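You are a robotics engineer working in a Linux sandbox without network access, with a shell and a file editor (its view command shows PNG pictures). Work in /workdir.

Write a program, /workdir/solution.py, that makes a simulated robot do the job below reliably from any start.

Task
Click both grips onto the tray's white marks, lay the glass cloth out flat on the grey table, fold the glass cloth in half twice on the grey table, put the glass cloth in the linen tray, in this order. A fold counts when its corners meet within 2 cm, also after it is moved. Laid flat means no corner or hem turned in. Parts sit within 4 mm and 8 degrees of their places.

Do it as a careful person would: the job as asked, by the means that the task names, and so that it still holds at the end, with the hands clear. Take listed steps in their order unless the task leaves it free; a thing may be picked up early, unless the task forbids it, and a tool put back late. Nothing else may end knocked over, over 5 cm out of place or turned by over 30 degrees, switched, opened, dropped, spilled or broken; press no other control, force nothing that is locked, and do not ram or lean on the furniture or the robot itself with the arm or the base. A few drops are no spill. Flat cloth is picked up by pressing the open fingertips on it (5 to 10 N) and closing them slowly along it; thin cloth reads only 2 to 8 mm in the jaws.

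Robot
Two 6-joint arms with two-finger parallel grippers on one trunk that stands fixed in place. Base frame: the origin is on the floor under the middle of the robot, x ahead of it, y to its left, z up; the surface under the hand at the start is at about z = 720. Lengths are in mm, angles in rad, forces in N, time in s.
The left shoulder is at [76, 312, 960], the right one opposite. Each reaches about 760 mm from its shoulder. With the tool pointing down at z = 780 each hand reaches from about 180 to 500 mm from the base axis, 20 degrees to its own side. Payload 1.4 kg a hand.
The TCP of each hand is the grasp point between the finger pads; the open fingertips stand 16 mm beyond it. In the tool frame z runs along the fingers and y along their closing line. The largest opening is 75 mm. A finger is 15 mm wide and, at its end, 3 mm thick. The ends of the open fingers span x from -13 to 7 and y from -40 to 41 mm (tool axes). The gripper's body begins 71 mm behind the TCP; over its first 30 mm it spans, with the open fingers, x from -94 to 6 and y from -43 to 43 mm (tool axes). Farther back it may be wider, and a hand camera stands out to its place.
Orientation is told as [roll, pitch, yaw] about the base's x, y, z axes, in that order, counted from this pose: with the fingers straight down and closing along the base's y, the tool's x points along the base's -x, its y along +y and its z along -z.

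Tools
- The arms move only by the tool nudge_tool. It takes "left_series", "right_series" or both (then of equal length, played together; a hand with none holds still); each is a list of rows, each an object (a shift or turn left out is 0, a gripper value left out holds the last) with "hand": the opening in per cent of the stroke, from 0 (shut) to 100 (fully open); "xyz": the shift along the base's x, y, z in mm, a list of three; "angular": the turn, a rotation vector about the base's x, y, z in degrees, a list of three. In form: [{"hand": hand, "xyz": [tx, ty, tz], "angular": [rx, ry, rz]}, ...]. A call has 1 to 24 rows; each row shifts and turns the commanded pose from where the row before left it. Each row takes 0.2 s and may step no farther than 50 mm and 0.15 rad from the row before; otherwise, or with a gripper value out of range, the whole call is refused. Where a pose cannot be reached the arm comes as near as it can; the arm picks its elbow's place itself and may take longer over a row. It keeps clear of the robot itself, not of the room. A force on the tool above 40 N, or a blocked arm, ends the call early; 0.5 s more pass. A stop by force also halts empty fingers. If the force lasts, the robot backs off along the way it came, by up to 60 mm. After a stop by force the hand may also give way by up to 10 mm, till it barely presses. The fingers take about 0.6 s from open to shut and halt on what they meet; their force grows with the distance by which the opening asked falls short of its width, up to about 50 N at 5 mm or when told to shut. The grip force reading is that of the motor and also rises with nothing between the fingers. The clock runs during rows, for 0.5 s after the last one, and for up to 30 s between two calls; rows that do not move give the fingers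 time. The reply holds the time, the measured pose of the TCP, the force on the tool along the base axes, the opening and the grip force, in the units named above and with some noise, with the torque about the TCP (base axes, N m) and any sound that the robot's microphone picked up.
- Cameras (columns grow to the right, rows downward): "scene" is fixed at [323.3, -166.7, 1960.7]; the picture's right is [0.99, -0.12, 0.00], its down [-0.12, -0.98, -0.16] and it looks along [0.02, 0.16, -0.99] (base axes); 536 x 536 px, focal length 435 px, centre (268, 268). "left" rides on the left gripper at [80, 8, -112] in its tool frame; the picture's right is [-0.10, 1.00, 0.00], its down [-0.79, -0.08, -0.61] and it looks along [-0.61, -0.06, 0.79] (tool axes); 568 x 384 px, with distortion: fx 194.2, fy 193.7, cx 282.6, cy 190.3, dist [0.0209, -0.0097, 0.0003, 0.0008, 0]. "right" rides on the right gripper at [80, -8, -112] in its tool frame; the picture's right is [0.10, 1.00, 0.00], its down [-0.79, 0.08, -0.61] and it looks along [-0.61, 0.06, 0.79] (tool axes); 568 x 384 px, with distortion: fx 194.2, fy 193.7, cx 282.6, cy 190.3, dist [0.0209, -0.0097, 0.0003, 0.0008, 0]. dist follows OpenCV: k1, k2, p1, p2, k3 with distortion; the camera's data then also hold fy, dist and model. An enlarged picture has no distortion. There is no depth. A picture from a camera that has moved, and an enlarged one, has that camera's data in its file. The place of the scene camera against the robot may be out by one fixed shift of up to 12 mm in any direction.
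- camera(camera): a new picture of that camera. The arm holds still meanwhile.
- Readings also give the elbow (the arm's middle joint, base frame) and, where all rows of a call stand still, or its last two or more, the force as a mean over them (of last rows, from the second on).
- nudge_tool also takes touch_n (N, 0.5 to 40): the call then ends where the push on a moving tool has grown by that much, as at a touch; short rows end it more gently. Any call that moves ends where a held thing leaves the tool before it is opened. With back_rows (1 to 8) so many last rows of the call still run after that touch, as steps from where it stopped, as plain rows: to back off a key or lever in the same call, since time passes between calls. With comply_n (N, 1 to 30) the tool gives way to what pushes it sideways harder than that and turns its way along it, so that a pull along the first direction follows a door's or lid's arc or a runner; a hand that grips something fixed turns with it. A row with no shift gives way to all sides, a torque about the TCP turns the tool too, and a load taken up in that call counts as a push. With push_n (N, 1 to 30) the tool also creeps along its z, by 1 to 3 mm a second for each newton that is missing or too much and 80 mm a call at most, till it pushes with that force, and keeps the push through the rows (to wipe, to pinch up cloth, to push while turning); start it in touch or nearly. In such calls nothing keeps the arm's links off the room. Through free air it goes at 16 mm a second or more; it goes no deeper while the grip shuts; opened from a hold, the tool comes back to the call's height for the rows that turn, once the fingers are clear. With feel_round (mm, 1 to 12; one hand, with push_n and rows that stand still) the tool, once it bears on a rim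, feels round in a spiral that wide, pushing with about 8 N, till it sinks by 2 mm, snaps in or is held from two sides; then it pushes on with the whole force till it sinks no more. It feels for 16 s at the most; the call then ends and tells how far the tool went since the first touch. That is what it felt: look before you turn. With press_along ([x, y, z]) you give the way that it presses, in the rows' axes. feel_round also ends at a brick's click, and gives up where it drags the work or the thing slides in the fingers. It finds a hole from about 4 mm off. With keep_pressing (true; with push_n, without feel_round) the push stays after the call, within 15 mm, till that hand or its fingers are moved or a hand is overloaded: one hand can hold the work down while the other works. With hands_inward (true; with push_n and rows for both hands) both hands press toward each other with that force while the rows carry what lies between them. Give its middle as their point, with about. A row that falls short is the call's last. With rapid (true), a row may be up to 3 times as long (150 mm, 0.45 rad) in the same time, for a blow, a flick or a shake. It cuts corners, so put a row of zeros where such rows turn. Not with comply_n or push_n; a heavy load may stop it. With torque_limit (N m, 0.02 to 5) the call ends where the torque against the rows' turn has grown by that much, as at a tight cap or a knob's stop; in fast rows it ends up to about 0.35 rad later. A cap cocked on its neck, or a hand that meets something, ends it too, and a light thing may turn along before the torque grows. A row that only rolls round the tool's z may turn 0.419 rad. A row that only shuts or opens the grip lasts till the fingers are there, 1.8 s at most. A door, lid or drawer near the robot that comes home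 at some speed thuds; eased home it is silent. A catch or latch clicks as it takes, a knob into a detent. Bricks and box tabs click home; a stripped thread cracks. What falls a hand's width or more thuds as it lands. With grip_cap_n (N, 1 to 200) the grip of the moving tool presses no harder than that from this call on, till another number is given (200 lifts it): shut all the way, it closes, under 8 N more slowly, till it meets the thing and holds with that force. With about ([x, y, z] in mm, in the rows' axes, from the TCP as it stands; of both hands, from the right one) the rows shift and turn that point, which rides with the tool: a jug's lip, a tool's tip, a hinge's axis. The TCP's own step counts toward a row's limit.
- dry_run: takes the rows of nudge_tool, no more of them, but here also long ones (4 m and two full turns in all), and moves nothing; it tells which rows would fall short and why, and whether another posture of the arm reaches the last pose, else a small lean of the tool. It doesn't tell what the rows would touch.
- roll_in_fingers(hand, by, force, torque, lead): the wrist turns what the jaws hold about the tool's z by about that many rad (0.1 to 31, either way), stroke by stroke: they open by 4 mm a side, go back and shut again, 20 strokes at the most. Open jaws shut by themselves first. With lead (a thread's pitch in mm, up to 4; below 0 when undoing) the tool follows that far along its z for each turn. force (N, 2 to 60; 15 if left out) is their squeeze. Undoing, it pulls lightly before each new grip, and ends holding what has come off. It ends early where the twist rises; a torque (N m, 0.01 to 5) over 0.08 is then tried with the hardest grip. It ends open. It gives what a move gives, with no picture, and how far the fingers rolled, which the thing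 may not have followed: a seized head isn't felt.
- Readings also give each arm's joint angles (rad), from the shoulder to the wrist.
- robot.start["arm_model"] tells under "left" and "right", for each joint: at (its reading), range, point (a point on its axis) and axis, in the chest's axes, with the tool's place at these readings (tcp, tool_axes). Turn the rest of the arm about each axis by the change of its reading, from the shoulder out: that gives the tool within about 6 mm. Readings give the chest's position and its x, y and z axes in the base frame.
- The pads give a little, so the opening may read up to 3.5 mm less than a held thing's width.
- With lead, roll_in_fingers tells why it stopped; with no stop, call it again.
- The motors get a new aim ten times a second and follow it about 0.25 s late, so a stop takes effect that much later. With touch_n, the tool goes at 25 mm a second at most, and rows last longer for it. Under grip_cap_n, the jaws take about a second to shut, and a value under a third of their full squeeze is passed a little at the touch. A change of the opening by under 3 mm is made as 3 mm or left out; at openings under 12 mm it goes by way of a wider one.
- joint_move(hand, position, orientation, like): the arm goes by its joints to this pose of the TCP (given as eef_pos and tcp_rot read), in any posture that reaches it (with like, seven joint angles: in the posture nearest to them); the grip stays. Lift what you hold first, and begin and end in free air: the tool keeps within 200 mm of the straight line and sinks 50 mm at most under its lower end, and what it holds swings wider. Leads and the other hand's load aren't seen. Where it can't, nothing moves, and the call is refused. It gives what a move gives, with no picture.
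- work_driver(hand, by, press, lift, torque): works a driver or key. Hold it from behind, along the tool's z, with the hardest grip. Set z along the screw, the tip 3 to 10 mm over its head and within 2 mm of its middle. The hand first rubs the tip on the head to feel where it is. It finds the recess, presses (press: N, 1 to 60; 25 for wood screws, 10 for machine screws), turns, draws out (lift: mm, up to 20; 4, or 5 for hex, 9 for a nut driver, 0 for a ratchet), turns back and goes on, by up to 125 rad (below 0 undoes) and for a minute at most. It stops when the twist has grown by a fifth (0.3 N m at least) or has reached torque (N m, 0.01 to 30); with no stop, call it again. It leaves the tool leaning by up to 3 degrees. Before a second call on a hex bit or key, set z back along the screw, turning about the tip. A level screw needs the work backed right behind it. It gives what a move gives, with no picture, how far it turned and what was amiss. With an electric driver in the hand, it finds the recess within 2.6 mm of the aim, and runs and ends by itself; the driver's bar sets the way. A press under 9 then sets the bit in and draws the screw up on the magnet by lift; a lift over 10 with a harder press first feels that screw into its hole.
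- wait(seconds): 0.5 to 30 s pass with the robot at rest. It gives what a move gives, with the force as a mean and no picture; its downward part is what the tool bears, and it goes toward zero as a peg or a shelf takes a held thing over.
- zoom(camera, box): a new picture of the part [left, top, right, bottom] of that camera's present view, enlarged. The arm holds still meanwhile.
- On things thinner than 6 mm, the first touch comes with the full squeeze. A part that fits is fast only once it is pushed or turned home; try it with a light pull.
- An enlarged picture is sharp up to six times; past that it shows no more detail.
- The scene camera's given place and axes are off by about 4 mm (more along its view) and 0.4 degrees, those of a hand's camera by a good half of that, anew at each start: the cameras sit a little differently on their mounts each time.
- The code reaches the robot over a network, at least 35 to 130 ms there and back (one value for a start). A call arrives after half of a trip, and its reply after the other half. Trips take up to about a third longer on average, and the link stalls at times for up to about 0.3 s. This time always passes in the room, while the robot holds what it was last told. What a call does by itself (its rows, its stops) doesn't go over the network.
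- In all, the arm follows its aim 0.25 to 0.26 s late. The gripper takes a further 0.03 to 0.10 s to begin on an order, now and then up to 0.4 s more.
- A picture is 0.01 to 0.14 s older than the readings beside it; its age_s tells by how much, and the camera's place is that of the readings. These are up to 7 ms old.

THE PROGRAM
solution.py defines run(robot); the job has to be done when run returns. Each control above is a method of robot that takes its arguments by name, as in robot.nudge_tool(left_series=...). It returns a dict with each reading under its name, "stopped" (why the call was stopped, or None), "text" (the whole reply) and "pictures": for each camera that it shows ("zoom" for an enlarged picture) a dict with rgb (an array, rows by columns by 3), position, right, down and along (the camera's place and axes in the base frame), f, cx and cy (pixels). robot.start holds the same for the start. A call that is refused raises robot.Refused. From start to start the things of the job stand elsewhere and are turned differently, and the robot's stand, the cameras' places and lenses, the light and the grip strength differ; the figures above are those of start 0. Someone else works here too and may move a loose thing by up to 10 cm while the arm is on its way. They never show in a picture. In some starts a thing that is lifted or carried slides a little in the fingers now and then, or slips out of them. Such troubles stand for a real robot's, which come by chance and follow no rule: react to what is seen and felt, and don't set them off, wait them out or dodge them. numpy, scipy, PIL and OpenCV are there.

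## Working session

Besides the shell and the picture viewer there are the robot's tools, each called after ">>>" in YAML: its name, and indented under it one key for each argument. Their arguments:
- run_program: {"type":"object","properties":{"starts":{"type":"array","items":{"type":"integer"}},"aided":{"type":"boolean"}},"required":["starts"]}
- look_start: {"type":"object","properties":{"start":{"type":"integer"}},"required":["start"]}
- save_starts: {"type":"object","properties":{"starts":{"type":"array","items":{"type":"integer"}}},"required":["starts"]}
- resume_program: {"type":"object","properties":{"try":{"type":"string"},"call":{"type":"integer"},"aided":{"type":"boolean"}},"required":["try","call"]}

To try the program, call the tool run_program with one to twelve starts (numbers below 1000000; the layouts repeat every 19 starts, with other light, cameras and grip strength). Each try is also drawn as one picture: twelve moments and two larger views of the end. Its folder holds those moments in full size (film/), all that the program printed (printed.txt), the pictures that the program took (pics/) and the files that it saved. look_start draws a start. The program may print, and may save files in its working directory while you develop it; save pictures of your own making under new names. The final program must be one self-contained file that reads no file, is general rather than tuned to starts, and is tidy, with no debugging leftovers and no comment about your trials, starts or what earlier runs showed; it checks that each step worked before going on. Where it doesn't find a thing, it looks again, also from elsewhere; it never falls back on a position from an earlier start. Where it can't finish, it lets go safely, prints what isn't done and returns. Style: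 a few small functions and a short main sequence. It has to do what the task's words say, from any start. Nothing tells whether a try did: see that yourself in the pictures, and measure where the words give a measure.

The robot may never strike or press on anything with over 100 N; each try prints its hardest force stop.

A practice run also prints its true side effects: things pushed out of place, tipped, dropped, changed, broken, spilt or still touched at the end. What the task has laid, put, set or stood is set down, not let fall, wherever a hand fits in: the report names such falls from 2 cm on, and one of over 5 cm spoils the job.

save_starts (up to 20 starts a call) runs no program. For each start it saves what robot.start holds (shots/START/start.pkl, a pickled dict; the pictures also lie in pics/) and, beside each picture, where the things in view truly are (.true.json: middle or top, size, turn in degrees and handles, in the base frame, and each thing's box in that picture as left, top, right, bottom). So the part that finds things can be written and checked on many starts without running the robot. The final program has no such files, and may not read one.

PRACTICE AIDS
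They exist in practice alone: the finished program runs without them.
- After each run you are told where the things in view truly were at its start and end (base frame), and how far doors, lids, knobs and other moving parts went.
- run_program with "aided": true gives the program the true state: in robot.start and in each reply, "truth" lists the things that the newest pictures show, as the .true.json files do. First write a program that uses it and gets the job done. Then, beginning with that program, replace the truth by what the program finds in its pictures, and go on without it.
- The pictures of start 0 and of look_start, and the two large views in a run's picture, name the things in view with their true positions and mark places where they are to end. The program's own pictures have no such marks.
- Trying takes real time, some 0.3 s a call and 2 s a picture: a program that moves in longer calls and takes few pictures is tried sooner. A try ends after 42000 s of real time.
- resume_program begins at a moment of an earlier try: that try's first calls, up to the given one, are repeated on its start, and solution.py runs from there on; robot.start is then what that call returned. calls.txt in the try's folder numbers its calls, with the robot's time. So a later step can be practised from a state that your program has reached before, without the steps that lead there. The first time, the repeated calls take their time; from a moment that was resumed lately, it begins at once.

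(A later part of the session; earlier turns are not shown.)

```bash
cd /workdir && cat src/0_dev.py src/1_core.py src/5_cloth.py
```

```text
# DEV-BEGIN
import pickle, time, builtins
LOG = open("log.txt", "a", buffering=1) if __name__ != "__main__" else None
def print(*a, **k):
    builtins.print(*a, **k, file=LOG)
def notes(reply):
    extra = [l for l in reply["text"].split("\n") if not l.startswith(("t:", "left_", "right_", "chest", "left joints allow", "right joints allow", "stops so far"))]
    if extra: print("   note:", reply["t"], [e[:150] for e in extra])

COUNT = [0]
def save(name, image):
    COUNT[0] += 1
    cv2.imwrite(f"d{COUNT[0]:03d}_{name}.png", np.clip(image[:, :, ::-1], 0, 255).astype(np.uint8))

def show_fit(rig, hand, view, points, change, after, fitted, seen, before):
    e = rig.error(hand, rig.joints(hand)); sd = np.sqrt(np.diag(after))
    print(f"   locate#{COUNT[0] + 1}", hand, "chg", change[:3], np.degrees(change[3:]), "err", e[:3], np.degrees(e[3:]), "sd", sd[:3], np.degrees(sd[3:]), "fit", fitted, "/", seen, "chi", round(change @ np.linalg.solve(before, change), 1))
    im = view.image.copy()
    for q in view.pixels(points)[::3]:
        if 0 <= q[0] < im.shape[1] - 1 and 0 <= q[1] < im.shape[0] - 1: im[int(q[1] + 0.5), int(q[0] + 0.5)] = (255, 0, 0)
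    save("loc_" + hand, im)

def show(rig, tag, hands=HANDS):
    for h in hands:
        print(f"{tag} t={rig.now['t']} {h}", rig.pose(h).pos, "lag", rig.read(h).pos - rig.aim[h].pos, np.degrees(turn_between(rig.aim[h].rot, rig.read(h).rot)), "F", np.array(rig.now[h + "_contact_force"]), "w", rig.width(h))

def true_things(rig, name):
    return [x for x in (getattr(rig, "truth", None) or []) if x["name"] == name]

def true_corners(rig):
    for t in true_things(rig, "glass cloth"):
        c = np.array(t["own_corners"])
        print("   TRUE cloth", c.astype(int).tolist(), t["lies_open"], t["top_z"], "01,12,23,30,02,13:", np.array([norm(c[i] - c[j]) for i, j in ((0, 1), (1, 2), (2, 3), (3, 0), (0, 2), (1, 3))]), {k: v for k, v in t.items() if k not in ("name", "centre", "corners", "own_corners", "top_z", "lies_open")})
        return c

def dump(rig):
    print("STATE", rig.now["t"], repr(dict(state=np.r_[rig.calibration.state, rig.mount["left"], rig.mount["right"]].round(5).tolist())))

def true_grips(rig, tag=""):
    trays = [t for t in true_things(rig, "linen tray") if "centre" in t]
    for g in true_things(rig, "tray grip"):
        if trays and (not tag or g["centre"][2] > 740):
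            t = trays[0]; d = np.array(g["centre"]) - t["centre"]
            print("   TRUE grip", tag, "in tray", np.array([d @ heading(t["yaw"] + 90), d @ heading(t["yaw"] + 180)]), g["foot_top_z"], "yaw", wrap(g["yaw"] - t["yaw"], 180), "tilt", g["tilt"], "tray", t["centre"][:2], t["yaw"] + 90)
# DEV-END

# DEV-BEGIN
def restore(rig, state):
    rig.calibration.state = np.array(state[:15]); rig.calibration.spread *= 0.15
    if len(state) > 15: rig.mount = {"left": np.array(state[15:18]), "right": np.array(state[18:21])}
S17 = [-3e-05, -0.00263, 0.00853, -0.06736, -0.00308, 0.07092, -0.0169, 0.00509, -0.02083, -0.02843, 0.01307, 0.01047, -3.3957, -8.29311, -0.1647]
# DEV-END
# DEV-BEGIN
BOX = [150, 60, 420, 240]
def peek(rig, hands, tag=""):
    for h in hands:
        save("peek", rig.robot.zoom(camera=h, box=BOX)["pictures"]["zoom"]["rgb"])
    if not hands: save("peek", rig.look((450, -100), 420).image)
    for h in list(hands) + ["left"]:
        rig.glance(h); c = true_things(rig, "glass cloth")
        if c: break
    c = np.array(c[0]["own_corners"]) if c else np.zeros((4, 3))
    print("   peek", tag, [rig.pose(h).pos.round().astype(int).tolist() for h in hands], "c0", c[0].astype(int), "0-3", (c[0] - c[3]).astype(int), "1-2", (c[1] - c[2]).astype(int), "0-1", (c[0] - c[1]).astype(int), "3-2", (c[3] - c[2]).astype(int))
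# DEV-END
"""Click two grips onto a tray, spread a glass cloth, fold it twice and lay it in the tray.

All places are in the frame of the scene camera's picture. The hand cameras are matched against what
that picture shows, and a running estimate of the arms' joint errors turns such places into commands.
"""
import copy
from collections import namedtuple
from contextlib import suppress
from itertools import product

import cv2
import numpy as np
from scipy import ndimage
from scipy.spatial import cKDTree
from scipy.spatial.transform import Rotation

np.set_printoptions(precision=1, suppress=True, linewidth=170)  # DEV
HANDS = ("left", "right")
UP = np.array([0.0, 0.0, 1.0])
TOOL_DOWN = np.diag([-1.0, 1.0, -1.0])
TABLE = 720.0
TIP = 16.5  # from the TCP down to where the fingertips touch
STROKE = 75.0
TRUNK = 238.0  # how far ahead an upright wrist has to stay to clear the robot
JOINT_STIFFNESS = np.array([70.0, 70.0, 70.0, 8.7, 8.7, 8.7])  # N m per rad

Pose = namedtuple("Pose", "pos rot")
norm = np.linalg.norm


class Trouble(Exception):
    """A step did not go as planned."""


# ---------------------------------------------------------------- geometry

def unit(vector):
    return np.asarray(vector, float) / (norm(vector) + 1e-12)


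def turn(rotation_vector):
    return cv2.Rodrigues(np.asarray(rotation_vector, float))[0]


def turn_between(start, end):
    return Rotation.from_matrix(end @ start.T).as_rotvec()


def heading(degrees):
    return np.array([np.cos(np.radians(degrees)), np.sin(np.radians(degrees)), 0.0])


def bearing(vector):
    return np.degrees(np.arctan2(vector[1], vector[0]))


def wrap(degrees, period=360.0):
    return (degrees + period / 2) % period - period / 2


def at(place, z):
    return np.array([place[0], place[1], z], float)


def raised(pose, height):
    return Pose(pose.pos + height * UP, pose.rot)


def facing(degrees, lean=0.0):
    """The tool with its camera behind it and its fingers leaning toward a bearing; it closes across that."""
    return turn(np.radians(degrees) * UP) @ turn([0.0, -np.radians(lean), 0.0]) @ TOOL_DOWN


# ---------------------------------------------------------------- the robot

class Arm:
    """Kinematics of one arm."""

    def __init__(self, model, chest):
        self.real = [i for i, axis in enumerate(model["axis"]) if norm(axis) > 0.5]
        self.home = np.array(model["at"])[self.real]
        self.low, self.high = np.array(model["range"])[self.real].T
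        self.points = np.array(model["point"])[self.real] + chest
        self.axes = np.array([unit(model["axis"][i]) for i in self.real])
        self.tool = Pose(np.array(model["tcp"]) + chest, np.array(model["tool_axes"]).T)

    def forward(self, joints):
        """The tool's pose, and its shift and turn per rad of each joint."""
        rot, shift, points, axes = np.eye(3), np.zeros(3), [], []
        for axis, point, angle in zip(self.axes, self.points, joints - self.home):
            points.append(rot @ point + shift)
            axes.append(rot @ axis)
            step = turn(axis * angle)
            shift, rot = shift + rot @ (point - step @ point), rot @ step
        pose = Pose(rot @ self.tool.pos + shift, rot @ self.tool.rot)
        return pose, np.vstack([np.cross(axes, pose.pos - np.array(points)).T, np.array(axes).T])

    def solve(self, pose, margin=0.0):
        """The joint angles that come nearest to a pose, and whether they reach it."""
        low, high = self.low + margin * np.array([1, 1, 5, 1, 1, 1]), self.high - margin
        scale = np.repeat([1.0, 200.0], 3)
        joints = self.home.copy()
        for _ in range(25):
            now, slopes = self.forward(joints)
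            miss, slopes = scale * np.r_[pose.pos - now.pos, turn_between(now.rot, pose.rot)], scale[:, None] * slopes
            if norm(miss) < 0.3:
                return joints, True
            step = np.linalg.solve(slopes.T @ slopes + 30 * np.eye(6), slopes.T @ miss)
            joints = np.clip(joints + step * min(1.0, 0.5 / np.abs(step).max()), low, high)
        return joints, False


class Calibration:
    """A Kalman filter for both arms' joint errors and the scene camera's shift."""

    FIRST = np.radians([0.7, 0.7, 1.0, 2.5, 2.0, 2.5])
    DRIFT = np.radians([0.25, 0.25, 0.35, 0.9, 0.6, 0.6])

    def __init__(self):
        self.state = np.zeros(15)
        self.spread = np.diag(np.r_[self.FIRST, self.FIRST, 9.0, 9.0, 1.5] ** 2)
        self.posture = {}

    @staticmethod
    def effect(hand, slopes):
        blocks = [slopes * (hand == other) for other in HANDS]
        return np.hstack(blocks + [np.eye(6, 3)])

    def error(self, hand, slopes):
        return self.effect(hand, slopes) @ self.state

    def doubt(self, hand, joints, slopes):
        """The covariance of the error at a new posture."""
        share = min(1.0, 0.1 + norm(joints - self.posture.get(hand, joints)))
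        self.posture[hand] = joints
        own = np.arange(6) + 6 * HANDS.index(hand)
        self.spread[own, own] += share * self.DRIFT ** 2
        effect = self.effect(hand, slopes)
        return effect @ self.spread @ effect.T

    def learn(self, hand, slopes, change, before, after):
        gain = self.spread @ self.effect(hand, slopes).T @ np.linalg.inv(before)
        self.state += gain @ change
        self.spread -= gain @ (before - after) @ gain.T


class Rig:
    """The robot with its commanded poses, its latest readings and its calibration."""

    def __init__(self, robot):
        self.robot, self.now = robot, robot.start
        if "left_eef_pos" not in self.now:  # DEV
            self.now = robot.wait(seconds=0.5)  # DEV
        if "scene" not in robot.start["pictures"]:  # DEV
            robot.start["pictures"]["scene"] = robot.camera(camera="scene")["pictures"]["scene"]  # DEV
        self.scene = View(robot.start["pictures"]["scene"])
        self.arms = {h: Arm(robot.start["arm_model"][h], np.array(self.now["chest position"])) for h in HANDS}
        self.aim = {h: self.read(h) for h in HANDS}
        self.trim = {h: np.zeros(6) for h in HANDS}  # what the joints' sag and friction take from a command just now
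        self.jolted = set()  # hands whose command is not known well since a stop
        self.mount = {h: np.zeros(3) for h in HANDS}  # how far each camera sits off its given place, in tool axes
        self.clicks = 0
        self.calibration = Calibration()

    def read(self, hand):
        rot = Rotation.from_euler("xyz", self.now[hand + "_tcp_rot"]).as_matrix() @ TOOL_DOWN
        return Pose(np.array(self.now[hand + "_eef_pos"]), rot)

    def joints(self, hand):
        return np.array(self.now[hand + "_joint angles"])[self.arms[hand].real]

    def width(self, hand):
        return self.now[hand + "_grip_width"]

    def error(self, hand, joints):
        return self.calibration.error(hand, self.arms[hand].forward(joints)[1])

    def pose(self, hand):
        """Where the tool truly is, as far as is known."""
        read, error = self.read(hand), self.error(hand, self.joints(hand))
        return Pose(read.pos + error[:3], turn(error[3:]) @ read.rot)

    def command(self, hand, pose, load=(0.0, 0.0, 0.0)):
        """The command that brings the tool truly to a pose, also where a load (N) acts on its fingertips."""
        arm = self.arms[hand]
        slopes = arm.forward(arm.solve(pose)[0])[1]
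        torques = slopes.T @ np.r_[load, np.cross(-TIP * UP, load)] / 1000
        change = self.trim[hand] - self.calibration.error(hand, slopes) - slopes @ (torques / JOINT_STIFFNESS)
        return Pose(pose.pos + change[:3], turn(change[3:]) @ pose.rot)

    def reaches(self, hand, pose, load=(0.0, 0.0, 0.0)):
        goal = self.command(hand, pose, load)
        overhang = 42 * max(0.0, -goal.rot[0, 0]) + 105 * min(goal.rot[0, 2], 0.55)
        return goal.pos[0] - overhang > TRUNK and self.arms[hand].solve(goal, 0.08)[1]

    def play(self, rows, **options):
        """Send rows; a stop, a slip or a row that falls short is trouble."""
        for first in range(0, len(next(iter(rows.values()))), 24):
            self.now = self.robot.nudge_tool(**{h + "_series": r[first:first + 24] for h, r in rows.items()}, **options)
            notes(self.now)  # DEV
            self.clicks += any(line.startswith("heard") and ("snap" in line or "click" in line) for line in self.now["text"].splitlines())
            if self.now["stopped"] or "out of reach" in self.now["text"]:
                self.aim.update({h: self.read(h) for h in rows})
                self.jolted.update(rows)
                raise Trouble(self.now["stopped"] or "a place is out of reach")

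    def steer(self, paths, step=30.0, openings=(), **options):
        """Play paths of commanded poses, at most step mm a row, with an opening of the jaws for each pose if given."""
        rows = {h: [] for h in paths}
        for index, goals in enumerate(zip(*paths.values())):
            legs = {h: (goal.pos - self.aim[h].pos, turn_between(self.aim[h].rot, goal.rot)) for h, goal in zip(paths, goals)}
            count = int(max(max(norm(shift) / step, norm(spin) / min(0.14, 0.006 * step)) for shift, spin in legs.values())) + 1
            jaws = {"hand": 100 * openings[index] / STROKE} if len(openings) else {}
            for hand, (shift, spin) in legs.items():
                rows[hand] += [{"xyz": (shift / count).tolist(), "angular": np.degrees(spin / count).tolist(), **jaws}] * count
            self.aim.update(zip(paths, goals))
        self.play(rows, **options)

    def move(self, paths, step=30.0, load=(0.0, 0.0, 0.0), **options):
        """Move hands together through true poses: one pose or a list of them for each."""
        paths = {h: [path] if isinstance(path, Pose) else path for h, path in paths.items()}
        self.steer({h: [self.command(h, pose, load) for pose in path] for h, path in paths.items()}, step, **options)

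    def travel(self, goals):
        """Move hands through free air the way that their joints turn, rising or sinking evenly."""
        paths = {}
        for hand, goal in goals.items():
            arm, start = self.arms[hand], self.pose(hand)
            self.trim[hand] = np.zeros(6)
            if hand in self.jolted:
                self.jolted.remove(hand)
                self.aim[hand] = self.read(hand)
            first, last = arm.solve(start)[0], arm.solve(goal)[0]
            between = {share: arm.forward(first + share * (last - first))[0] for share in (0.25, 0.5, 0.75)}
            paths[hand] = [Pose(at(pose.pos, start.pos[2] + share * (goal.pos - start.pos)[2]), pose.rot) for share, pose in between.items()] + [goal]
        self.move(paths, step=48)

    def settle(self, goals, within=1.0, tries=4):
        """Go to poses in free air and work off what the soft joints fall short of them."""
        self.move(goals, step=15)
        for _ in range(tries):
            misses = {h: np.r_[goal.pos - self.pose(h).pos, turn_between(self.pose(h).rot, goal.rot)] for h, goal in goals.items()}
            if all(norm(miss[:3]) < within and norm(miss[3:]) < 0.009 * within for miss in misses.values()):
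                return
            for hand, miss in misses.items():
                self.trim[hand] += 0.9 * miss
            self.move(goals)
< truncated lines 313-424 >
...nd, tray.outline, yellowness)
        park(rig, [hand])


def leaning(rig, hand, place, degrees, leans=(20, 27, 34, 41, 47, 10, 0, -10)):
    """The tool at a place with the first lean that reaches it."""
    for lean in leans:
        pose = Pose(place, facing(degrees, lean))
        if rig.reaches(hand, pose) and rig.reaches(hand, pose, 12 * UP) and rig.reaches(hand, raised(pose, 90)):
            return pose
    raise Trouble("a place on the cloth is out of reach")


def tilted(rot, way, degrees):
    """A tool's orientation with the wrist tipped along a level way."""
    return turn(np.radians(degrees) * np.cross(UP, way)) @ rot


def holding(rig, hand, place, rot, way=heading(180)):
    """The pose at a place, tilted along a way or leant as little as the reach needs."""
    for tilt, lean in sorted(product(range(-42, 46, 7), range(-25, 46, 5)), key=lambda change: 2 * change[0] ** 2 + change[1] ** 2):
        pose = Pose(place, tilted(rot, way, tilt) @ turn([0.0, -np.radians(lean), 0.0]))
        if rig.reaches(hand, pose):
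            if tilt or lean: print("      holding", hand, place, tilt, lean)  # DEV
            return pose
    raise Trouble("a place for the cloth is out of reach")


def through(*stages):
    return {h: [stage[h] for stage in stages] for h in stages[0]}


def approach(rig, cloth, goals, opening):
    """Come over a cloth that lies level, and match the hands' pictures to it."""
    rig.jaws(list(goals), opening)
    rig.travel({h: holding(rig, h, goal.pos + 120 * UP, goal.rot) for h, goal in goals.items()})
    for hand in goals:
        rig.locate(hand, cloth.outline, greenness)
    rig.move({h: raised(goal, 50) for h, goal in goals.items()})
    for hand in goals:
        rig.locate(hand, cloth.outline, greenness)


def bear_down(rig, goals, force):
    """Press the open fingertips down till they have found the table's height and slope; gives the poses in which they rest."""
    rig.settle({h: raised(goal, 8) for h, goal in goals.items()})
    rig.move({h: raised(goal, 1) for h, goal in goals.items()}, step=8)
    for _ in range(4):
        with suppress(Trouble):
            rig.press(goals, force)
        misses = [rig.rests_at(h, goal) for h, goal in goals.items()]
        print("      felt", [(round(m[0], 1), round(np.degrees(m[1]), 2)) for m in misses], [rig.now[h + "_contact_force"][2] for h in goals], [rig.pose(h).pos - goal.pos for h, goal in goals.items()])  # DEV
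        goals = {h: Pose(at(rig.pose(h).pos, goal.pos[2]), goal.rot) for h, goal in goals.items()}
        if all(abs(slope) < 0.008 and abs(height) < 2 for height, slope in misses):
            break
    return goals


def pinch(rig, goals, force=10, gather=32):
    """Press the open fingertips on the cloth, gather a pleat, take it with the weight off and lift it a little; gives the poses of the pinch."""
    goals = bear_down(rig, goals, 12)
    peek(rig, goals, "pressed")  # DEV
    narrow = max(max(rig.width(h) for h in goals) - gather, 13)
    for _ in range(6):
        with suppress(Trouble):  # a call may end as the cloth shifts under the fingers
            rig.press(goals, force)
            rig.jaws(list(goals), *np.arange(max(rig.width(h) for h in goals) - 7, narrow + 3, -7), narrow)
            break
    peek(rig, goals, "gathered")  # DEV
    with suppress(Trouble):
        rig.move({h: raised(goal, 1.5) for h, goal in goals.items()}, step=8)
    for _ in range(3):
        with suppress(Trouble):
            rig.jaws(list(goals), 0)
            break
    print("      shut", [rig.pose(h).pos - goal.pos for h, goal in goals.items()])  # DEV
    with suppress(Trouble):
        rig.move({h: raised(goal, 22) for h, goal in goals.items()}, step=15)
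    peek(rig, goals, f"pinched {[rig.width(h) for h in goals]}")  # DEV
    return goals


def check_hold(rig, hands, layers=1):
    if min(rig.width(h) for h in hands) < 1.8 * layers - 0.9:
        raise Trouble("the fingers do not hold the cloth")


def smooth_out(rig, goals, outward):
    """Set pinched hems down, and open the fingers on them so that the outer ones iron the pleats flat."""
    rig.settle({h: raised(goal, 8) for h, goal in goals.items()}, within=2, tries=2)
    rig.move({h: raised(goal, 1) for h, goal in goals.items()}, step=8)
    rig.press(goals, 5)
    openings = np.linspace(14, PINCH, 4)
    paths = {h: [Pose(goal.pos + opening / 2 * outward[h], goal.rot) for opening in openings] for h, goal in goals.items()}
    rig.move(paths, load=5 * UP, openings=openings)
    peek(rig, goals, "opened")  # DEV
    rig.move({h: [raised(rig.pose(h), height) for height in (0, 45)] for h in goals}, step=12)


# ---------------------------------------------------------------- spreading

def outward_of(corner):
    return side_of(corner.hand) * heading(corner.inward + 90)


def corner_pose(rig, hand, corner, inset=INSET):
    return leaning(rig, hand, at(corner.place - inset[0] * outward_of(corner) + inset[1] * heading(corner.inward), TOUCH), corner.inward)


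def close_look(rig, hand, corner, within):
    """Find a corner again in the hand's picture."""
    view = rig.glance(hand)
    seen = find_corners(view, corner.place, within + 45, corner.inward + np.arange(-15, 16, 3), step=0.5 if within < 30 else 1.0, by_stripe=0)
    print("   near", hand, [(round(float(k.score), 2), (k.place - corner.place)[:2].round(1).tolist(), int(k.inward), k.hand, k.hemmed) for k in seen]); save("close", view.image)  # DEV
    seen = [other for other in seen if other[3:] == corner[3:] and norm(other.place - corner.place) < within]
    if not seen:
        raise Trouble("the corner is no longer there")
    return seen[0]


def take_corner(rig, hand, corner):
    """Pinch up the hem next to a corner, with the outer finger just on its edge."""
    rig.jaws([hand], 62)
    rig.travel({hand: raised(corner_pose(rig, hand, corner), 90)})
    for _ in range(3):
        rig.jaws([hand], 62)
        rig.move({hand: raised(corner_pose(rig, hand, corner), 55)})
        corner = close_look(rig, hand, corner, 45)
        rig.settle({hand: raised(corner_pose(rig, hand, corner), 8)}, within=1.5)
        corner = close_look(rig, hand, corner, 15)
        rig.jaws([hand], PINCH)
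        goals = pinch(rig, {hand: corner_pose(rig, hand, corner)})
        if 1.2 < rig.width(hand) < 3.3:
            return goals[hand]
        smooth_out(rig, goals, {hand: outward_of(corner)})
    raise Trouble("a corner would not be pinched")


def draw_out(rig, hand, corner, target):
    """Slide a corner to another place under the open fingertips, and turn it square to the robot."""
    rig.jaws([hand], 24)
    rig.travel({hand: raised(corner_pose(rig, hand, corner), 90)})
    rig.move({hand: raised(corner_pose(rig, hand, corner), 55)})
    bear_down(rig, {hand: corner_pose(rig, hand, close_look(rig, hand, corner, 45), (23, 13))}, 8)
    rig.move({hand: leaning(rig, hand, at(target, TOUCH), 0)}, step=12, load=7 * UP)
    peek(rig, [hand], "slid")  # DEV
    rig.move({hand: [raised(rig.pose(hand), height) for height in (0, 45)]}, step=12)
    park(rig, [hand])


def tighten(rig, stage, span, most):
    """Draw the hands apart till the cloth holds them back; gives the span that keeps it just taut."""
    for span in np.arange(span + 12, most, 12):
        rig.move(stage(span), step=10)
        reached = (rig.pose("left").pos - rig.pose("right").pos)[1]
        if span - reached > 14:
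            break
    print("   span", span, round(reached, 1))  # DEV
    return reached + 5


def hang_and_lay(rig, corners, middle):
    """Lift the cloth by two corners till it hangs free, and draw it down over the table."""
    first = take_corner(rig, "right", corners["right"])
    rig.move({"right": Pose(first.pos - 20 * outward_of(corners["right"]) + 15 * UP, first.rot)}, step=15)
    take_corner(rig, "left", corners["left"])

    def both(x, height, lean, span):
        return {h: Pose(np.array([x, middle + side_of(h) * span / 2, TOUCH + height]), facing(0, lean)) for h in HANDS}

    def furthest(xs, height, lean):
        return next(x for x in xs if all(rig.reaches(h, pose) for h, pose in both(x, height, lean, span).items()))

    span = LONG - 2 * INSET[0] - PINCH - 20
    far, end = furthest(range(720, 400, -10), SHORT, 82) - 8, furthest(range(int(NEAR_EDGE), 400, 5), 0, 0) + INSET[1]
    rig.move(through(both(430, 170, 45, span - 15), both(540, SHORT, 68, span), both(far, SHORT, 82, span)), step=25)
    span = tighten(rig, lambda span: both(far, SHORT, 82, span), span, LONG - 20)
    peek(rig, [], f"hang {far} {end}")  # DEV
    rig.move(through(both(far, SHORT - 35, 80, span), both(end + 90, 90, 30, span), both(end + 5, 30, 3, span), both(end, 18, 0, span)), step=20)
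    smooth_out(rig, both(end + 2, 0, 0, span), {h: side_of(h) * heading(90) for h in HANDS})
    park(rig)


def spread_further(rig, cloth, middle):
    """Take one step toward a flat cloth."""
    corners = corner_pair(cloth.corners(), 0)
    if not corners:
        raise Trouble("no two corners lie open")
    left = corners["left"]
    if norm(left.place - corners["right"].place) < 300:
        target = left.place + 130 * heading(left.inward + 135)
        draw_out(rig, "right", left, (max(target[0], 350), target[1]))
    else:
        hang_and_lay(rig, corners, middle)


# ---------------------------------------------------------------- folding

def stripe_border(view, place, line):
    """How far ahead of a place the green gives way to the middle stripe."""
    green = (view.sample(grid(at(place, CLOTH_LEVEL - 1), (20, 6), line, 0.25), greenness) > 0).mean(1) > 0.5
    ends = np.nonzero(green[:-1] & ~green[1:])[0] / 4 - 20
    if not len(ends):
        raise Trouble("the middle stripe is not in sight")
    return ends[0]


def first_fold(rig, cloth, flat, middle):
    """Lift the long middle line till both halves hang together, and draw them down away from the robot."""
    ends = {h: flat[h].mean(0) for h in HANDS}
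    line = bearing(ends["left"] - ends["right"]) - 90
    goals = {h: leaning(rig, h, at(ends[h] - 14 * side_of(h) * heading(line + 90), TOUCH), line - 90 * side_of(h), (10, 0, 20)) for h in HANDS}
    approach(rig, cloth, goals, 48)
    rig.settle({h: raised(goal, 9) for h, goal in goals.items()})
    print("   border", {h: stripe_border(rig.glance(h), goal.pos, line) for h, goal in goals.items()})  # DEV
    goals = pinch(rig, {h: Pose(goal.pos + stripe_border(rig.glance(h), goal.pos, line) * heading(line), goal.rot) for h, goal in goals.items()})
    check_hold(rig, HANDS)
    span, end = norm(goals["left"].pos - goals["right"].pos) + 4, 500

    def both(x, height):
        places = {h: np.array([x, middle + side_of(h) * span / 2, TOUCH + height]) for h in HANDS}
        return {h: holding(rig, h, places[h], facing(-90 * side_of(h), 10)) for h in HANDS}

    rig.move(through(both(460, 185), both(end - 230, 175)), step=20)
    peek(rig, [], "hang")  # DEV
    rig.move(through(both(end - 195, 135), both(end - 145, 122), both(end - 90, 75), both(end - 16, 20), both(end, 9)), step=15)
    rig.move(through(*(both(end + opening / 2, 8) for opening in (16, 32, 48))), openings=(16, 32, 48))
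    rig.move(through(both(end + 24, 9), both(end + 22, 55)), step=15)
    park(rig)


def strip_end(rig, guess, degrees):
    """The middle of the folded cloth's end that lies near a place, looking along the cloth toward it."""
    points = grid(at(guess, CLOTH_LEVEL), (50, 110), degrees)
    green = rig.look(guess, 120).sample(points, greenness) > 0
    across = green[:10].mean(0) > 0.8
    if across.sum() < 40:
        raise Trouble("the cloth's end is not in sight")
    last = len(green) - 1 - green[::-1, across].argmax(0)
    print("      end", last[::14] - 50)  # DEV
    return points[int(np.median(last)), 110]


def second_fold(rig, cloth):
    """Sweep up both layers of the strip's right end and roll it over onto the left one, till the fold lies at the middle."""
    centre, size, line = cloth.box()
    line = wrap(line - 90, 180)
    way, half = heading(line + 90), size[0] / 2
    start = at(centre - half * way, TOUCH)

    def over(forward, height, tilt=0.0):
        return {"right": holding(rig, "right", start + forward * way + height * UP, tilted(facing(line, 15), -way, tilt), -way)}

    approach(rig, cloth, over(19, 1, 2.4), 52)
    pinch(rig, over(19, 1, 2.4))
    check_hold(rig, ["right"], layers=2)
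    far = strip_end(rig, centre + half * way, line + 90)
    rig.move(through(over(70, 70), over(160, 140), over(half, 175)), step=20)
    start = at(far - 2 * half * way, TOUCH)
    rig.move(over(2 * half - 150, 125), step=15)
    forward = 2 * half - 66
    for _ in range(5):
        rig.move(over(forward, 60), step=15)
        excess = (far - strip_end(rig, far - half * way, line - 90)) @ way - half + 3
        print("   at", round(forward - 2 * half), "excess", round(excess, 1))  # DEV
        if excess < 2.5:
            break
        forward += np.clip(1.5 * excess, 7, 30)
    rig.move(over(forward + 6, 18), step=12)
    rig.jaws(["right"], 14, 30, 30)
    peek(rig, ["right"], "opened")  # DEV
    rig.move(through(over(forward + 41, 16), over(forward + 47, 35), over(forward + 47, 70)), step=10)
    park(rig, ["right"])


# ---------------------------------------------------------------- putting it away

def stow(rig, cloth, tray):
    """Sweep up all four layers at their loose end, let them hang, and draw them down into the tray."""
    centre, size, line = cloth.box()
    line = wrap(line - 90, 180)
    way = heading(line + 90)
    end = strip_end(rig, centre + size[0] / 2 * way, line + 90)
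    upright = leaning(rig, "left", at(end - 28 * way - 25 * heading(line), TOUCH + 2), line, (10, 0, 20))
    goals = {"left": Pose(upright.pos, tilted(upright.rot, way, 3.5))}
    rig.travel({"right": Pose(np.array([340.0, -335.0, 1020.0]), facing(0, 28))})
    approach(rig, cloth, goals, STROKE)
    start = pinch(rig, goals, force=13)["left"].pos
    check_hold(rig, ["left"], layers=3)

    def carried(place, degrees, tilt):
        ahead = heading(degrees + 90)
        return holding(rig, "left", place, tilted(turn(np.radians(degrees - line) * UP) @ upright.rot, ahead, tilt), ahead)

    def over(along, height, tilt):
        return carried(tray.point(along, -20, FLOOR + TIP + height), tray.yaw + 90, tilt)

    rig.move({"left": [carried(start - 35 * way + 100 * UP, line, 5), carried(start - 100 * way + 265 * UP, line, 25),
                       carried(at((start + tray.point(60, 0, 0)) / 2, TOUCH + 285), 45, 25), over(60, 275, 25), over(125, 255, 25)]}, step=20)
    peek(rig, ["left"], "hang")  # DEV
    rig.move({"left": [over(120, 200, 20), over(82, 170, 15), over(-55, 55, -5), over(-60, 36, -15)]}, step=15)
    peek(rig, ["left"], "low")  # DEV
    rig.move({"left": [over(-60 - opening / 2, 36, -15) for opening in (20, 40, 60)]}, openings=(20, 40, 60))
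    rig.move({"left": [over(-90, 37, -15), over(-90, 90, -5)]}, step=15)
    park(rig)
```

```bash
cd /workdir && sed -n 245,341p src/1_core.py; sed -n 1,22p src/5_cloth.py; cat src/6_main.py src/4_see.py
```

```text
            for hand, miss in misses.items():
                self.trim[hand] += 0.9 * miss
            self.move(goals)

    def press(self, goals, force):
        """Bear down on what the tools rest on at these poses, without skidding."""
        self.move(goals, step=7, load=force * UP)

    def rests_at(self, hand, goal):
        """Correct the calibration by a tool whose fingertips both rest at a goal's height and slope; gives by how much it was off."""
        joints, pose = self.joints(hand), self.pose(hand)
        slopes = self.arms[hand].forward(joints)[1]
        before = self.calibration.doubt(hand, joints, slopes)
        felt = np.array([np.r_[UP, 0, 0, 0], np.r_[0, 0, 0, np.cross(pose.rot[:, 1], UP)]])
        miss = np.array([goal.pos[2] - pose.pos[2], goal.rot[2, 1] - pose.rot[2, 1]])
        gain = before @ felt.T @ np.linalg.inv(felt @ before @ felt.T + np.diag([0.4, 0.002]) ** 2)
        self.calibration.learn(hand, slopes, gain @ miss, before, before - gain @ felt @ before)
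        return miss

    def unload(self, hands):
        """Take the push off the tools, so that they cannot spring forward."""
        with suppress(Trouble):
            self.steer({h: [raised(self.read(h), 2)] for h in hands}, step=20)

    def jaws(self, hands, *openings, **options):
        self.play({h: [{"hand": 100 * mm / STROKE} for mm in openings] for h in hands}, **options)

    def look(self, centre, half):
        """An enlarged scene picture of a square on the table."""
        corners = self.scene.pixels([at(centre, TABLE) + 1.2 * half * heading(angle) for angle in range(0, 360, 30)])
        size = self.scene.image.shape[0]
        span = int(min(np.ptp(corners, axis=0).max(), size))
        left, top = np.clip(corners.mean(0) - span / 2, 0, size - span).astype(int).tolist()
        reply = self.robot.zoom(camera="scene", box=[left, top, left + span, top + span])
        self.truth = reply.get("truth")  # DEV
        return View(reply["pictures"]["zoom"])

    def glance(self, hand):
        """A picture of a hand's camera, placed where that camera truly is."""
        reply = self.robot.camera(camera=hand)
        self.truth = reply.get("truth")  # DEV
        read = self.read(hand)
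        view = View(reply["pictures"][hand]).moved(read.pos, np.r_[read.rot @ self.mount[hand], 0, 0, 0])
        return view.moved(read.pos, self.error(hand, self.joints(hand)))

    def sight_fingers(self, hand):
        """Learn how a camera sits on its hand from where it shows the tip of the shut fingers."""
        self.jaws([hand], 0)
        view, pose, steps = self.glance(hand), self.pose(hand), np.arange(-12, 12.1, 0.25)
        tip, across = pose.pos + pose.rot @ [5.0, 0.0, 15.3], pose.rot[:, 1]
        down = np.cross(unit(tip - view.centre), across)
        light = view.sample(tip + steps[:, None, None] * down + steps[None, :, None] * across).max(-1)
        dark = biggest(light < np.sqrt(np.percentile(light, 2) * np.median(light)))
        top = np.argmax(dark.sum(1) > 8)
        end = dark[top + 6:top + 18]
        print("   fingers", hand, steps[top], (end * steps).sum() / end.sum(), end.sum() / 48)  # DEV
        if abs(steps[top]) < 7 and 3.5 < end.sum() / 48 < 6.5:
            self.mount[hand] -= (steps[top] * down + (end * steps).sum() / end.sum() * across) @ pose.rot

    def locate(self, hand, outline, colour, blur=1.0):
        """Correct the calibration by matching a hand's picture to a known outline; gives the corrected picture."""
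        view, pose, joints = self.glance(hand), self.pose(hand), self.joints(hand)
        places, normals = borders(colour(view.image))
        clear = clear_of_fingers(view, pose, self.width(hand), places)
        slopes = self.arms[hand].forward(joints)[1]
        before = self.calibration.doubt(hand, joints, slopes)
        points, tangents = outline(view)
        change, after, fitted = align(places[clear], normals[clear], lambda change: drawn(view.moved(pose.pos, change), points, tangents), before, blur)
        show_fit(self, hand, view.moved(pose.pos, change), points, change, after, fitted, clear.sum(), before)  # DEV
        if fitted < 60 or change @ np.linalg.solve(before, change) > 45:
            raise Trouble("the hand camera does not see things where they were")
        self.calibration.learn(hand, slopes, change, before, after)
        return view.moved(pose.pos, change)



PARKED = {"left": Pose(np.array([170.0, 520.0, 960.0]), facing(30)), "right": Pose(np.array([130.0, -80.0, 1010.0]), facing(75, 25))}


def park(rig, hands=HANDS):
    """Take hands up and out of the scene camera's way."""
    poses = {h: rig.pose(h) for h in hands}
    with suppress(Trouble):
        rig.move({h: Pose(at(pose.pos, max(pose.pos[2], 830)), pose.rot) for h, pose in poses.items()}, step=40)
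    rig.travel({h: PARKED[h] for h in hands})


def let_go(rig, hands):
    """Open hands where they are, and park them."""
    opening = max(40, *(rig.width(h) for h in hands))
    for _ in range(4):
        rig.unload(hands)
        with suppress(Trouble):
            rig.jaws(hands, opening)
        if min(rig.width(h) for h in hands) > opening - 5:
            break
    park(rig, hands)


# ---------------------------------------------------------------- taking hold of the cloth

TOUCH = TABLE + TIP  # the TCP's height when the fingertips stand on the table
PINCH = 42.0  # the opening with which the pinch of a hem begins
INSET = (25.5, 7.5)  # from a corner to its pinch: along the long edge, and inward
NEAR_EDGE = 285.0  # where the spread cloth is to begin, clear of the trunk


def sight_tray(rig, tray):
    """Learn both arms' errors from the tray, in postures like those for the cloth."""
    for hand in HANDS:
        for across, z, degrees, lean in ((-190, 880, 40, 25), (-170, 830, 15, 30)):
            place = tray.point(-110, across, z)
            rig.travel({hand: holding(rig, hand, np.r_[max(place[0], 335), place[1:]], facing(degrees, lean))})
            rig.sight_fingers(hand)
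            rig.locate(hand, tray.outline, yellowness)
        park(rig, [hand])


def leaning(rig, hand, place, degrees, leans=(20, 27, 34, 41, 47, 10, 0, -10)):


# ---------------------------------------------------------------- the job

def fold_and_stow(rig):
    """Look at the cloth and take the step that its shape calls for, till it lies folded in the tray."""
    sight_tray(rig, find_tray(rig))
    folds = 0
    for _ in range(9):
        try:
            tray, cloth = find_tray(rig), Cloth(rig)
            dump(rig)  # DEV
            centre, size, line = cloth.box()
            middle = min(-60, tray.right_edge() - 300)
            print("   box", centre, np.array(size), round(line, 1), "folds", folds)  # DEV
            if folds == 2 and np.abs(np.array(size) - (250, 152)).max() < 30:
                if tray.level_under(centre) == FLOOR:
                    return
                print("STEP stow")  # DEV
                stow(rig, cloth, tray)
            elif folds and np.abs(np.array(size) - (494, 155)).max() < 30:
                folds = 2
                print("STEP fold2")  # DEV
                second_fold(rig, cloth)
            elif flat := cloth.flat_corners():
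                folds = 1
                print("STEP fold1")  # DEV
                first_fold(rig, cloth, flat, middle)
            else:
                if folds: raise SystemError  # DEV
                folds = 0
                print("STEP spread")  # DEV
                spread_further(rig, cloth, middle)
        except Trouble as trouble:
            print(f"Looking again: {trouble}.")
            if "no two corners" in str(trouble): break  # DEV
            let_go(rig, HANDS)
        except SystemError: break  # DEV
    raise Trouble("the cloth is not folded in the tray")


def run(robot):
    rig = Rig(robot)
    try:
        park(rig)
        fit_grips(rig)
        fold_and_stow(rig)
    except Trouble as trouble:
        builtins.print("FAILED", trouble)  # DEV
        let_go(rig, HANDS)


# ---------------------------------------------------------------- seeing the cloth

CLOTH_LEVEL = TABLE + 2
LONG, SHORT = 492.0, 338.0
STRIPE, PERIOD = 14.0, 84.5  # white stripes run along the long side, the first one on its very edge

Corner = namedtuple("Corner", "score place inward hand hemmed")
Corner.__doc__ = "A corner that lies open. Looking inward along its short edge, it is on the side of that hand."


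def side_of(hand):
    return 1 if hand == "left" else -1


def box_means(image, step):
    """A function that gives, for each cell, the mean over a box at given distances (mm) from it."""
    pad = int(100 / step)
    sums = cv2.integral(np.pad(image.astype(np.float32), pad, mode="edge"))

    def mean(rows, cols):
        (top, bottom), (left, right) = (sorted(round(mm / step) + pad for mm in span) for span in (rows, cols))
        part = lambda row, col: sums[row:row + image.shape[0], col:col + image.shape[1]]
        return (part(bottom, right) - part(top, right) - part(bottom, left) + part(top, left)) / ((bottom - top) * (right - left))

    return mean


def find_corners(view, centre, half, bearings, step=2.0, by_stripe=0.5):
    """Corners of the cloth: a square green patch with bare table beyond it, told apart by the nearest stripe."""
    found = []
    for inward in bearings:
        points = grid(at(centre, CLOTH_LEVEL), half, inward, step)
        green, light = box_means(view.sample(points, greenness) > 0, step), box_means(view.sample(points, lightness) + 1, step)
        for hand in HANDS:
            way = -side_of(hand) * np.array([1, 1])
            square = (green((0, 12), way * (0, 44)) + green((0, 16), way * (0, 10)) - 1 - green((-10, 0), way * (0, 44))
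                      - 2 * green((-26, -10), way * (-10, 44)) - green((-10, 16), way * (-10, 0)))
            bare = np.maximum(light((-26, -18), way * (2, 42)), light((-12, -2), way * (-12, -4)))
            hem = light((-10, -4), way * (2, 42)) / bare - 1
            stripe = green((20, 58), way * (2, 30)) - green((72, 82), way * (2, 30))
            for hemmed, score in ((True, square - 5 * np.maximum(0.09 - hem, 0)), (False, square - by_stripe * (1 - stripe) - 5 * np.maximum(hem - 0.05, 0))):
                for cell in np.argwhere((score > 0.6) & (score == ndimage.maximum_filter(score, 9))):
                    place = points[tuple(cell)] - step / 2 * (heading(inward) + heading(inward + 90)) - hemmed * STRIPE * heading(inward)
                    found.append(Corner(score[tuple(cell)], place, wrap(inward), hand, hemmed))
    best = []
    for corner in sorted(found, key=lambda corner: -corner.score):
        if all(norm(corner.place - other.place) > 30 for other in best):
            best.append(corner)
    return best


class Cloth:
    """The cloth as the scene camera shows it."""

    def __init__(self, rig, centre=(480, -20), half=(330, 540)):
        points = grid(at(centre, CLOTH_LEVEL), half, step=3)
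        green = rig.look(centre, max(half)).sample(points, greenness) > 0
        green = biggest(ndimage.binary_dilation(ndimage.binary_opening(green), iterations=4)) & green
        if green.sum() < 500:
            raise Trouble("the cloth is not in sight")
        low, high = points[green].min(0), points[green].max(0)
        self.middle, self.half = (low + high) / 2, (high - low)[:2] / 2 + 45
        self.view = rig.look(self.middle, self.half.max())
        self.points = grid(self.middle, self.half)
        self.green = self.view.sample(self.points, greenness)
        self.mask = self.silhouette()
        save("cloth", (self.view.sample(self.points) * np.where(self.mask & ~ndimage.binary_erosion(self.mask), 0, 1)[..., None])[::-1, ::-1]); true_corners(rig)  # DEV

    def silhouette(self):
        """Green, and what is next to it and lighter than the table."""
        green = biggest(ndimage.binary_dilation(self.green > 0, iterations=10)) & (self.green > 0)
        gap, colours = ndimage.distance_transform_edt(~green), self.view.sample(self.points)
        light = lightness(colours)
        table = (gap > 22) & (np.ptp(colours, axis=2) < 0.15 * light) & (light > 0.6 * np.median(light[gap > 22]))
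        ground = ndimage.gaussian_filter(light * table, 20) / (ndimage.gaussian_filter(table * 1.0, 20) + 1e-6)
        mask = ndimage.binary_closing(green | (gap < 18) & (light > 1.07 * ground), iterations=3)
        return biggest(ndimage.binary_opening(ndimage.binary_fill_holes(mask), iterations=2))

    def outline(self, view):
        """The borders of the green, for a cloth that lies level."""
        places, normals = borders(self.green)
        points = self.points[0, 0] + np.c_[places[:, ::-1], np.zeros(len(places))]
        return points, np.c_[normals[:, 0], -normals[:, 1], np.zeros(len(places))]

    def corners(self):
        found = find_corners(self.view, self.middle, norm(self.half), range(0, 360, 6))
        print("   corners", [(round(float(k.score), 2), k.place[:2].astype(int).tolist(), int(k.inward), k.hand, k.hemmed) for k in found])  # DEV
        return found

    def flat_corners(self):
        """The near and the far corner on each hand's side, if the cloth lies flat and square to the robot."""
        corners = self.corners()
        near, far = corner_pair(corners, 0), corner_pair(corners, 180)
        if near and far:
            ring = np.array([near["left"].place, near["right"].place, far["left"].place, far["right"].place])
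            sides, diagonals = norm(ring - np.roll(ring, -1, 0), axis=1), norm(ring[:2] - ring[2:], axis=1)
            area = (self.green > 0).sum() / (LONG * (SHORT - 4 * STRIPE))
            print("   flat?", sides, diagonals, round(area, 3))  # DEV
            if np.abs(sides - [LONG, SHORT] * 2).max() < 22 and np.ptp(diagonals) < 35 and area > 0.93:
                return {"left": ring[[0, 3]], "right": ring[[1, 2]]}

    def middle_line(self, near, far):
        """The ends of the line that halves the stripes, judged where these lie smoothest."""
        points = grid((near + far) / 2, (SHORT / 2, LONG / 2 + 25), bearing(far - near))
        green = ndimage.binary_opening(self.view.sample(points, greenness) > 0, iterations=2)
        first, last = green.argmax(1), green.shape[1] - 1 - green[:, ::-1].argmax(1)
        rows = np.nonzero(green.sum(1) > 0.9 * LONG)[0]
        lengths = (last - first)[rows]
        fit = np.polyfit(rows, (first + last)[rows] / 2, 1, w=1 / (1 + ((np.percentile(lengths, 80) - lengths) / 4) ** 2))
        print("   lengths", lengths[::25], "middles", ((first + last)[rows] / 2 - np.polyval(fit, rows))[::25], np.polyval(fit, [0, SHORT]) - (green.shape[1] - 1) / 2)  # DEV
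        across = heading(bearing(far - near) + 90)
        return [end + (np.polyval(fit, row) - (green.shape[1] - 1) / 2) * across for end, row in ((near, 0), (far, SHORT))]

    def box(self):
        """The middle, the sides (long one first) and the bearing of the smallest rectangle round the green."""
        centre, size, angle = cv2.minAreaRect(self.points[ndimage.binary_opening(self.green > 0, iterations=2)][:, :2].astype(np.float32))
        return at(centre, CLOTH_LEVEL), sorted(size)[::-1], wrap(angle + 90 * (size[0] < size[1]), 180)


def corner_pair(corners, degrees):
    """The corners of a long edge for both hands, where the cloth lies beyond that edge toward a bearing."""
    turned = [corner for corner in corners if abs(wrap(corner.inward - degrees)) < 50]
    for first in turned:
        for second in turned:
            apart = (first.place - second.place) @ heading(degrees + 90) * side_of(first.hand)
            if first.score > 0.8 and first.hand != second.hand and first.hemmed == second.hemmed and apart > 150:
                return {first.hand: first, second.hand: second}
```

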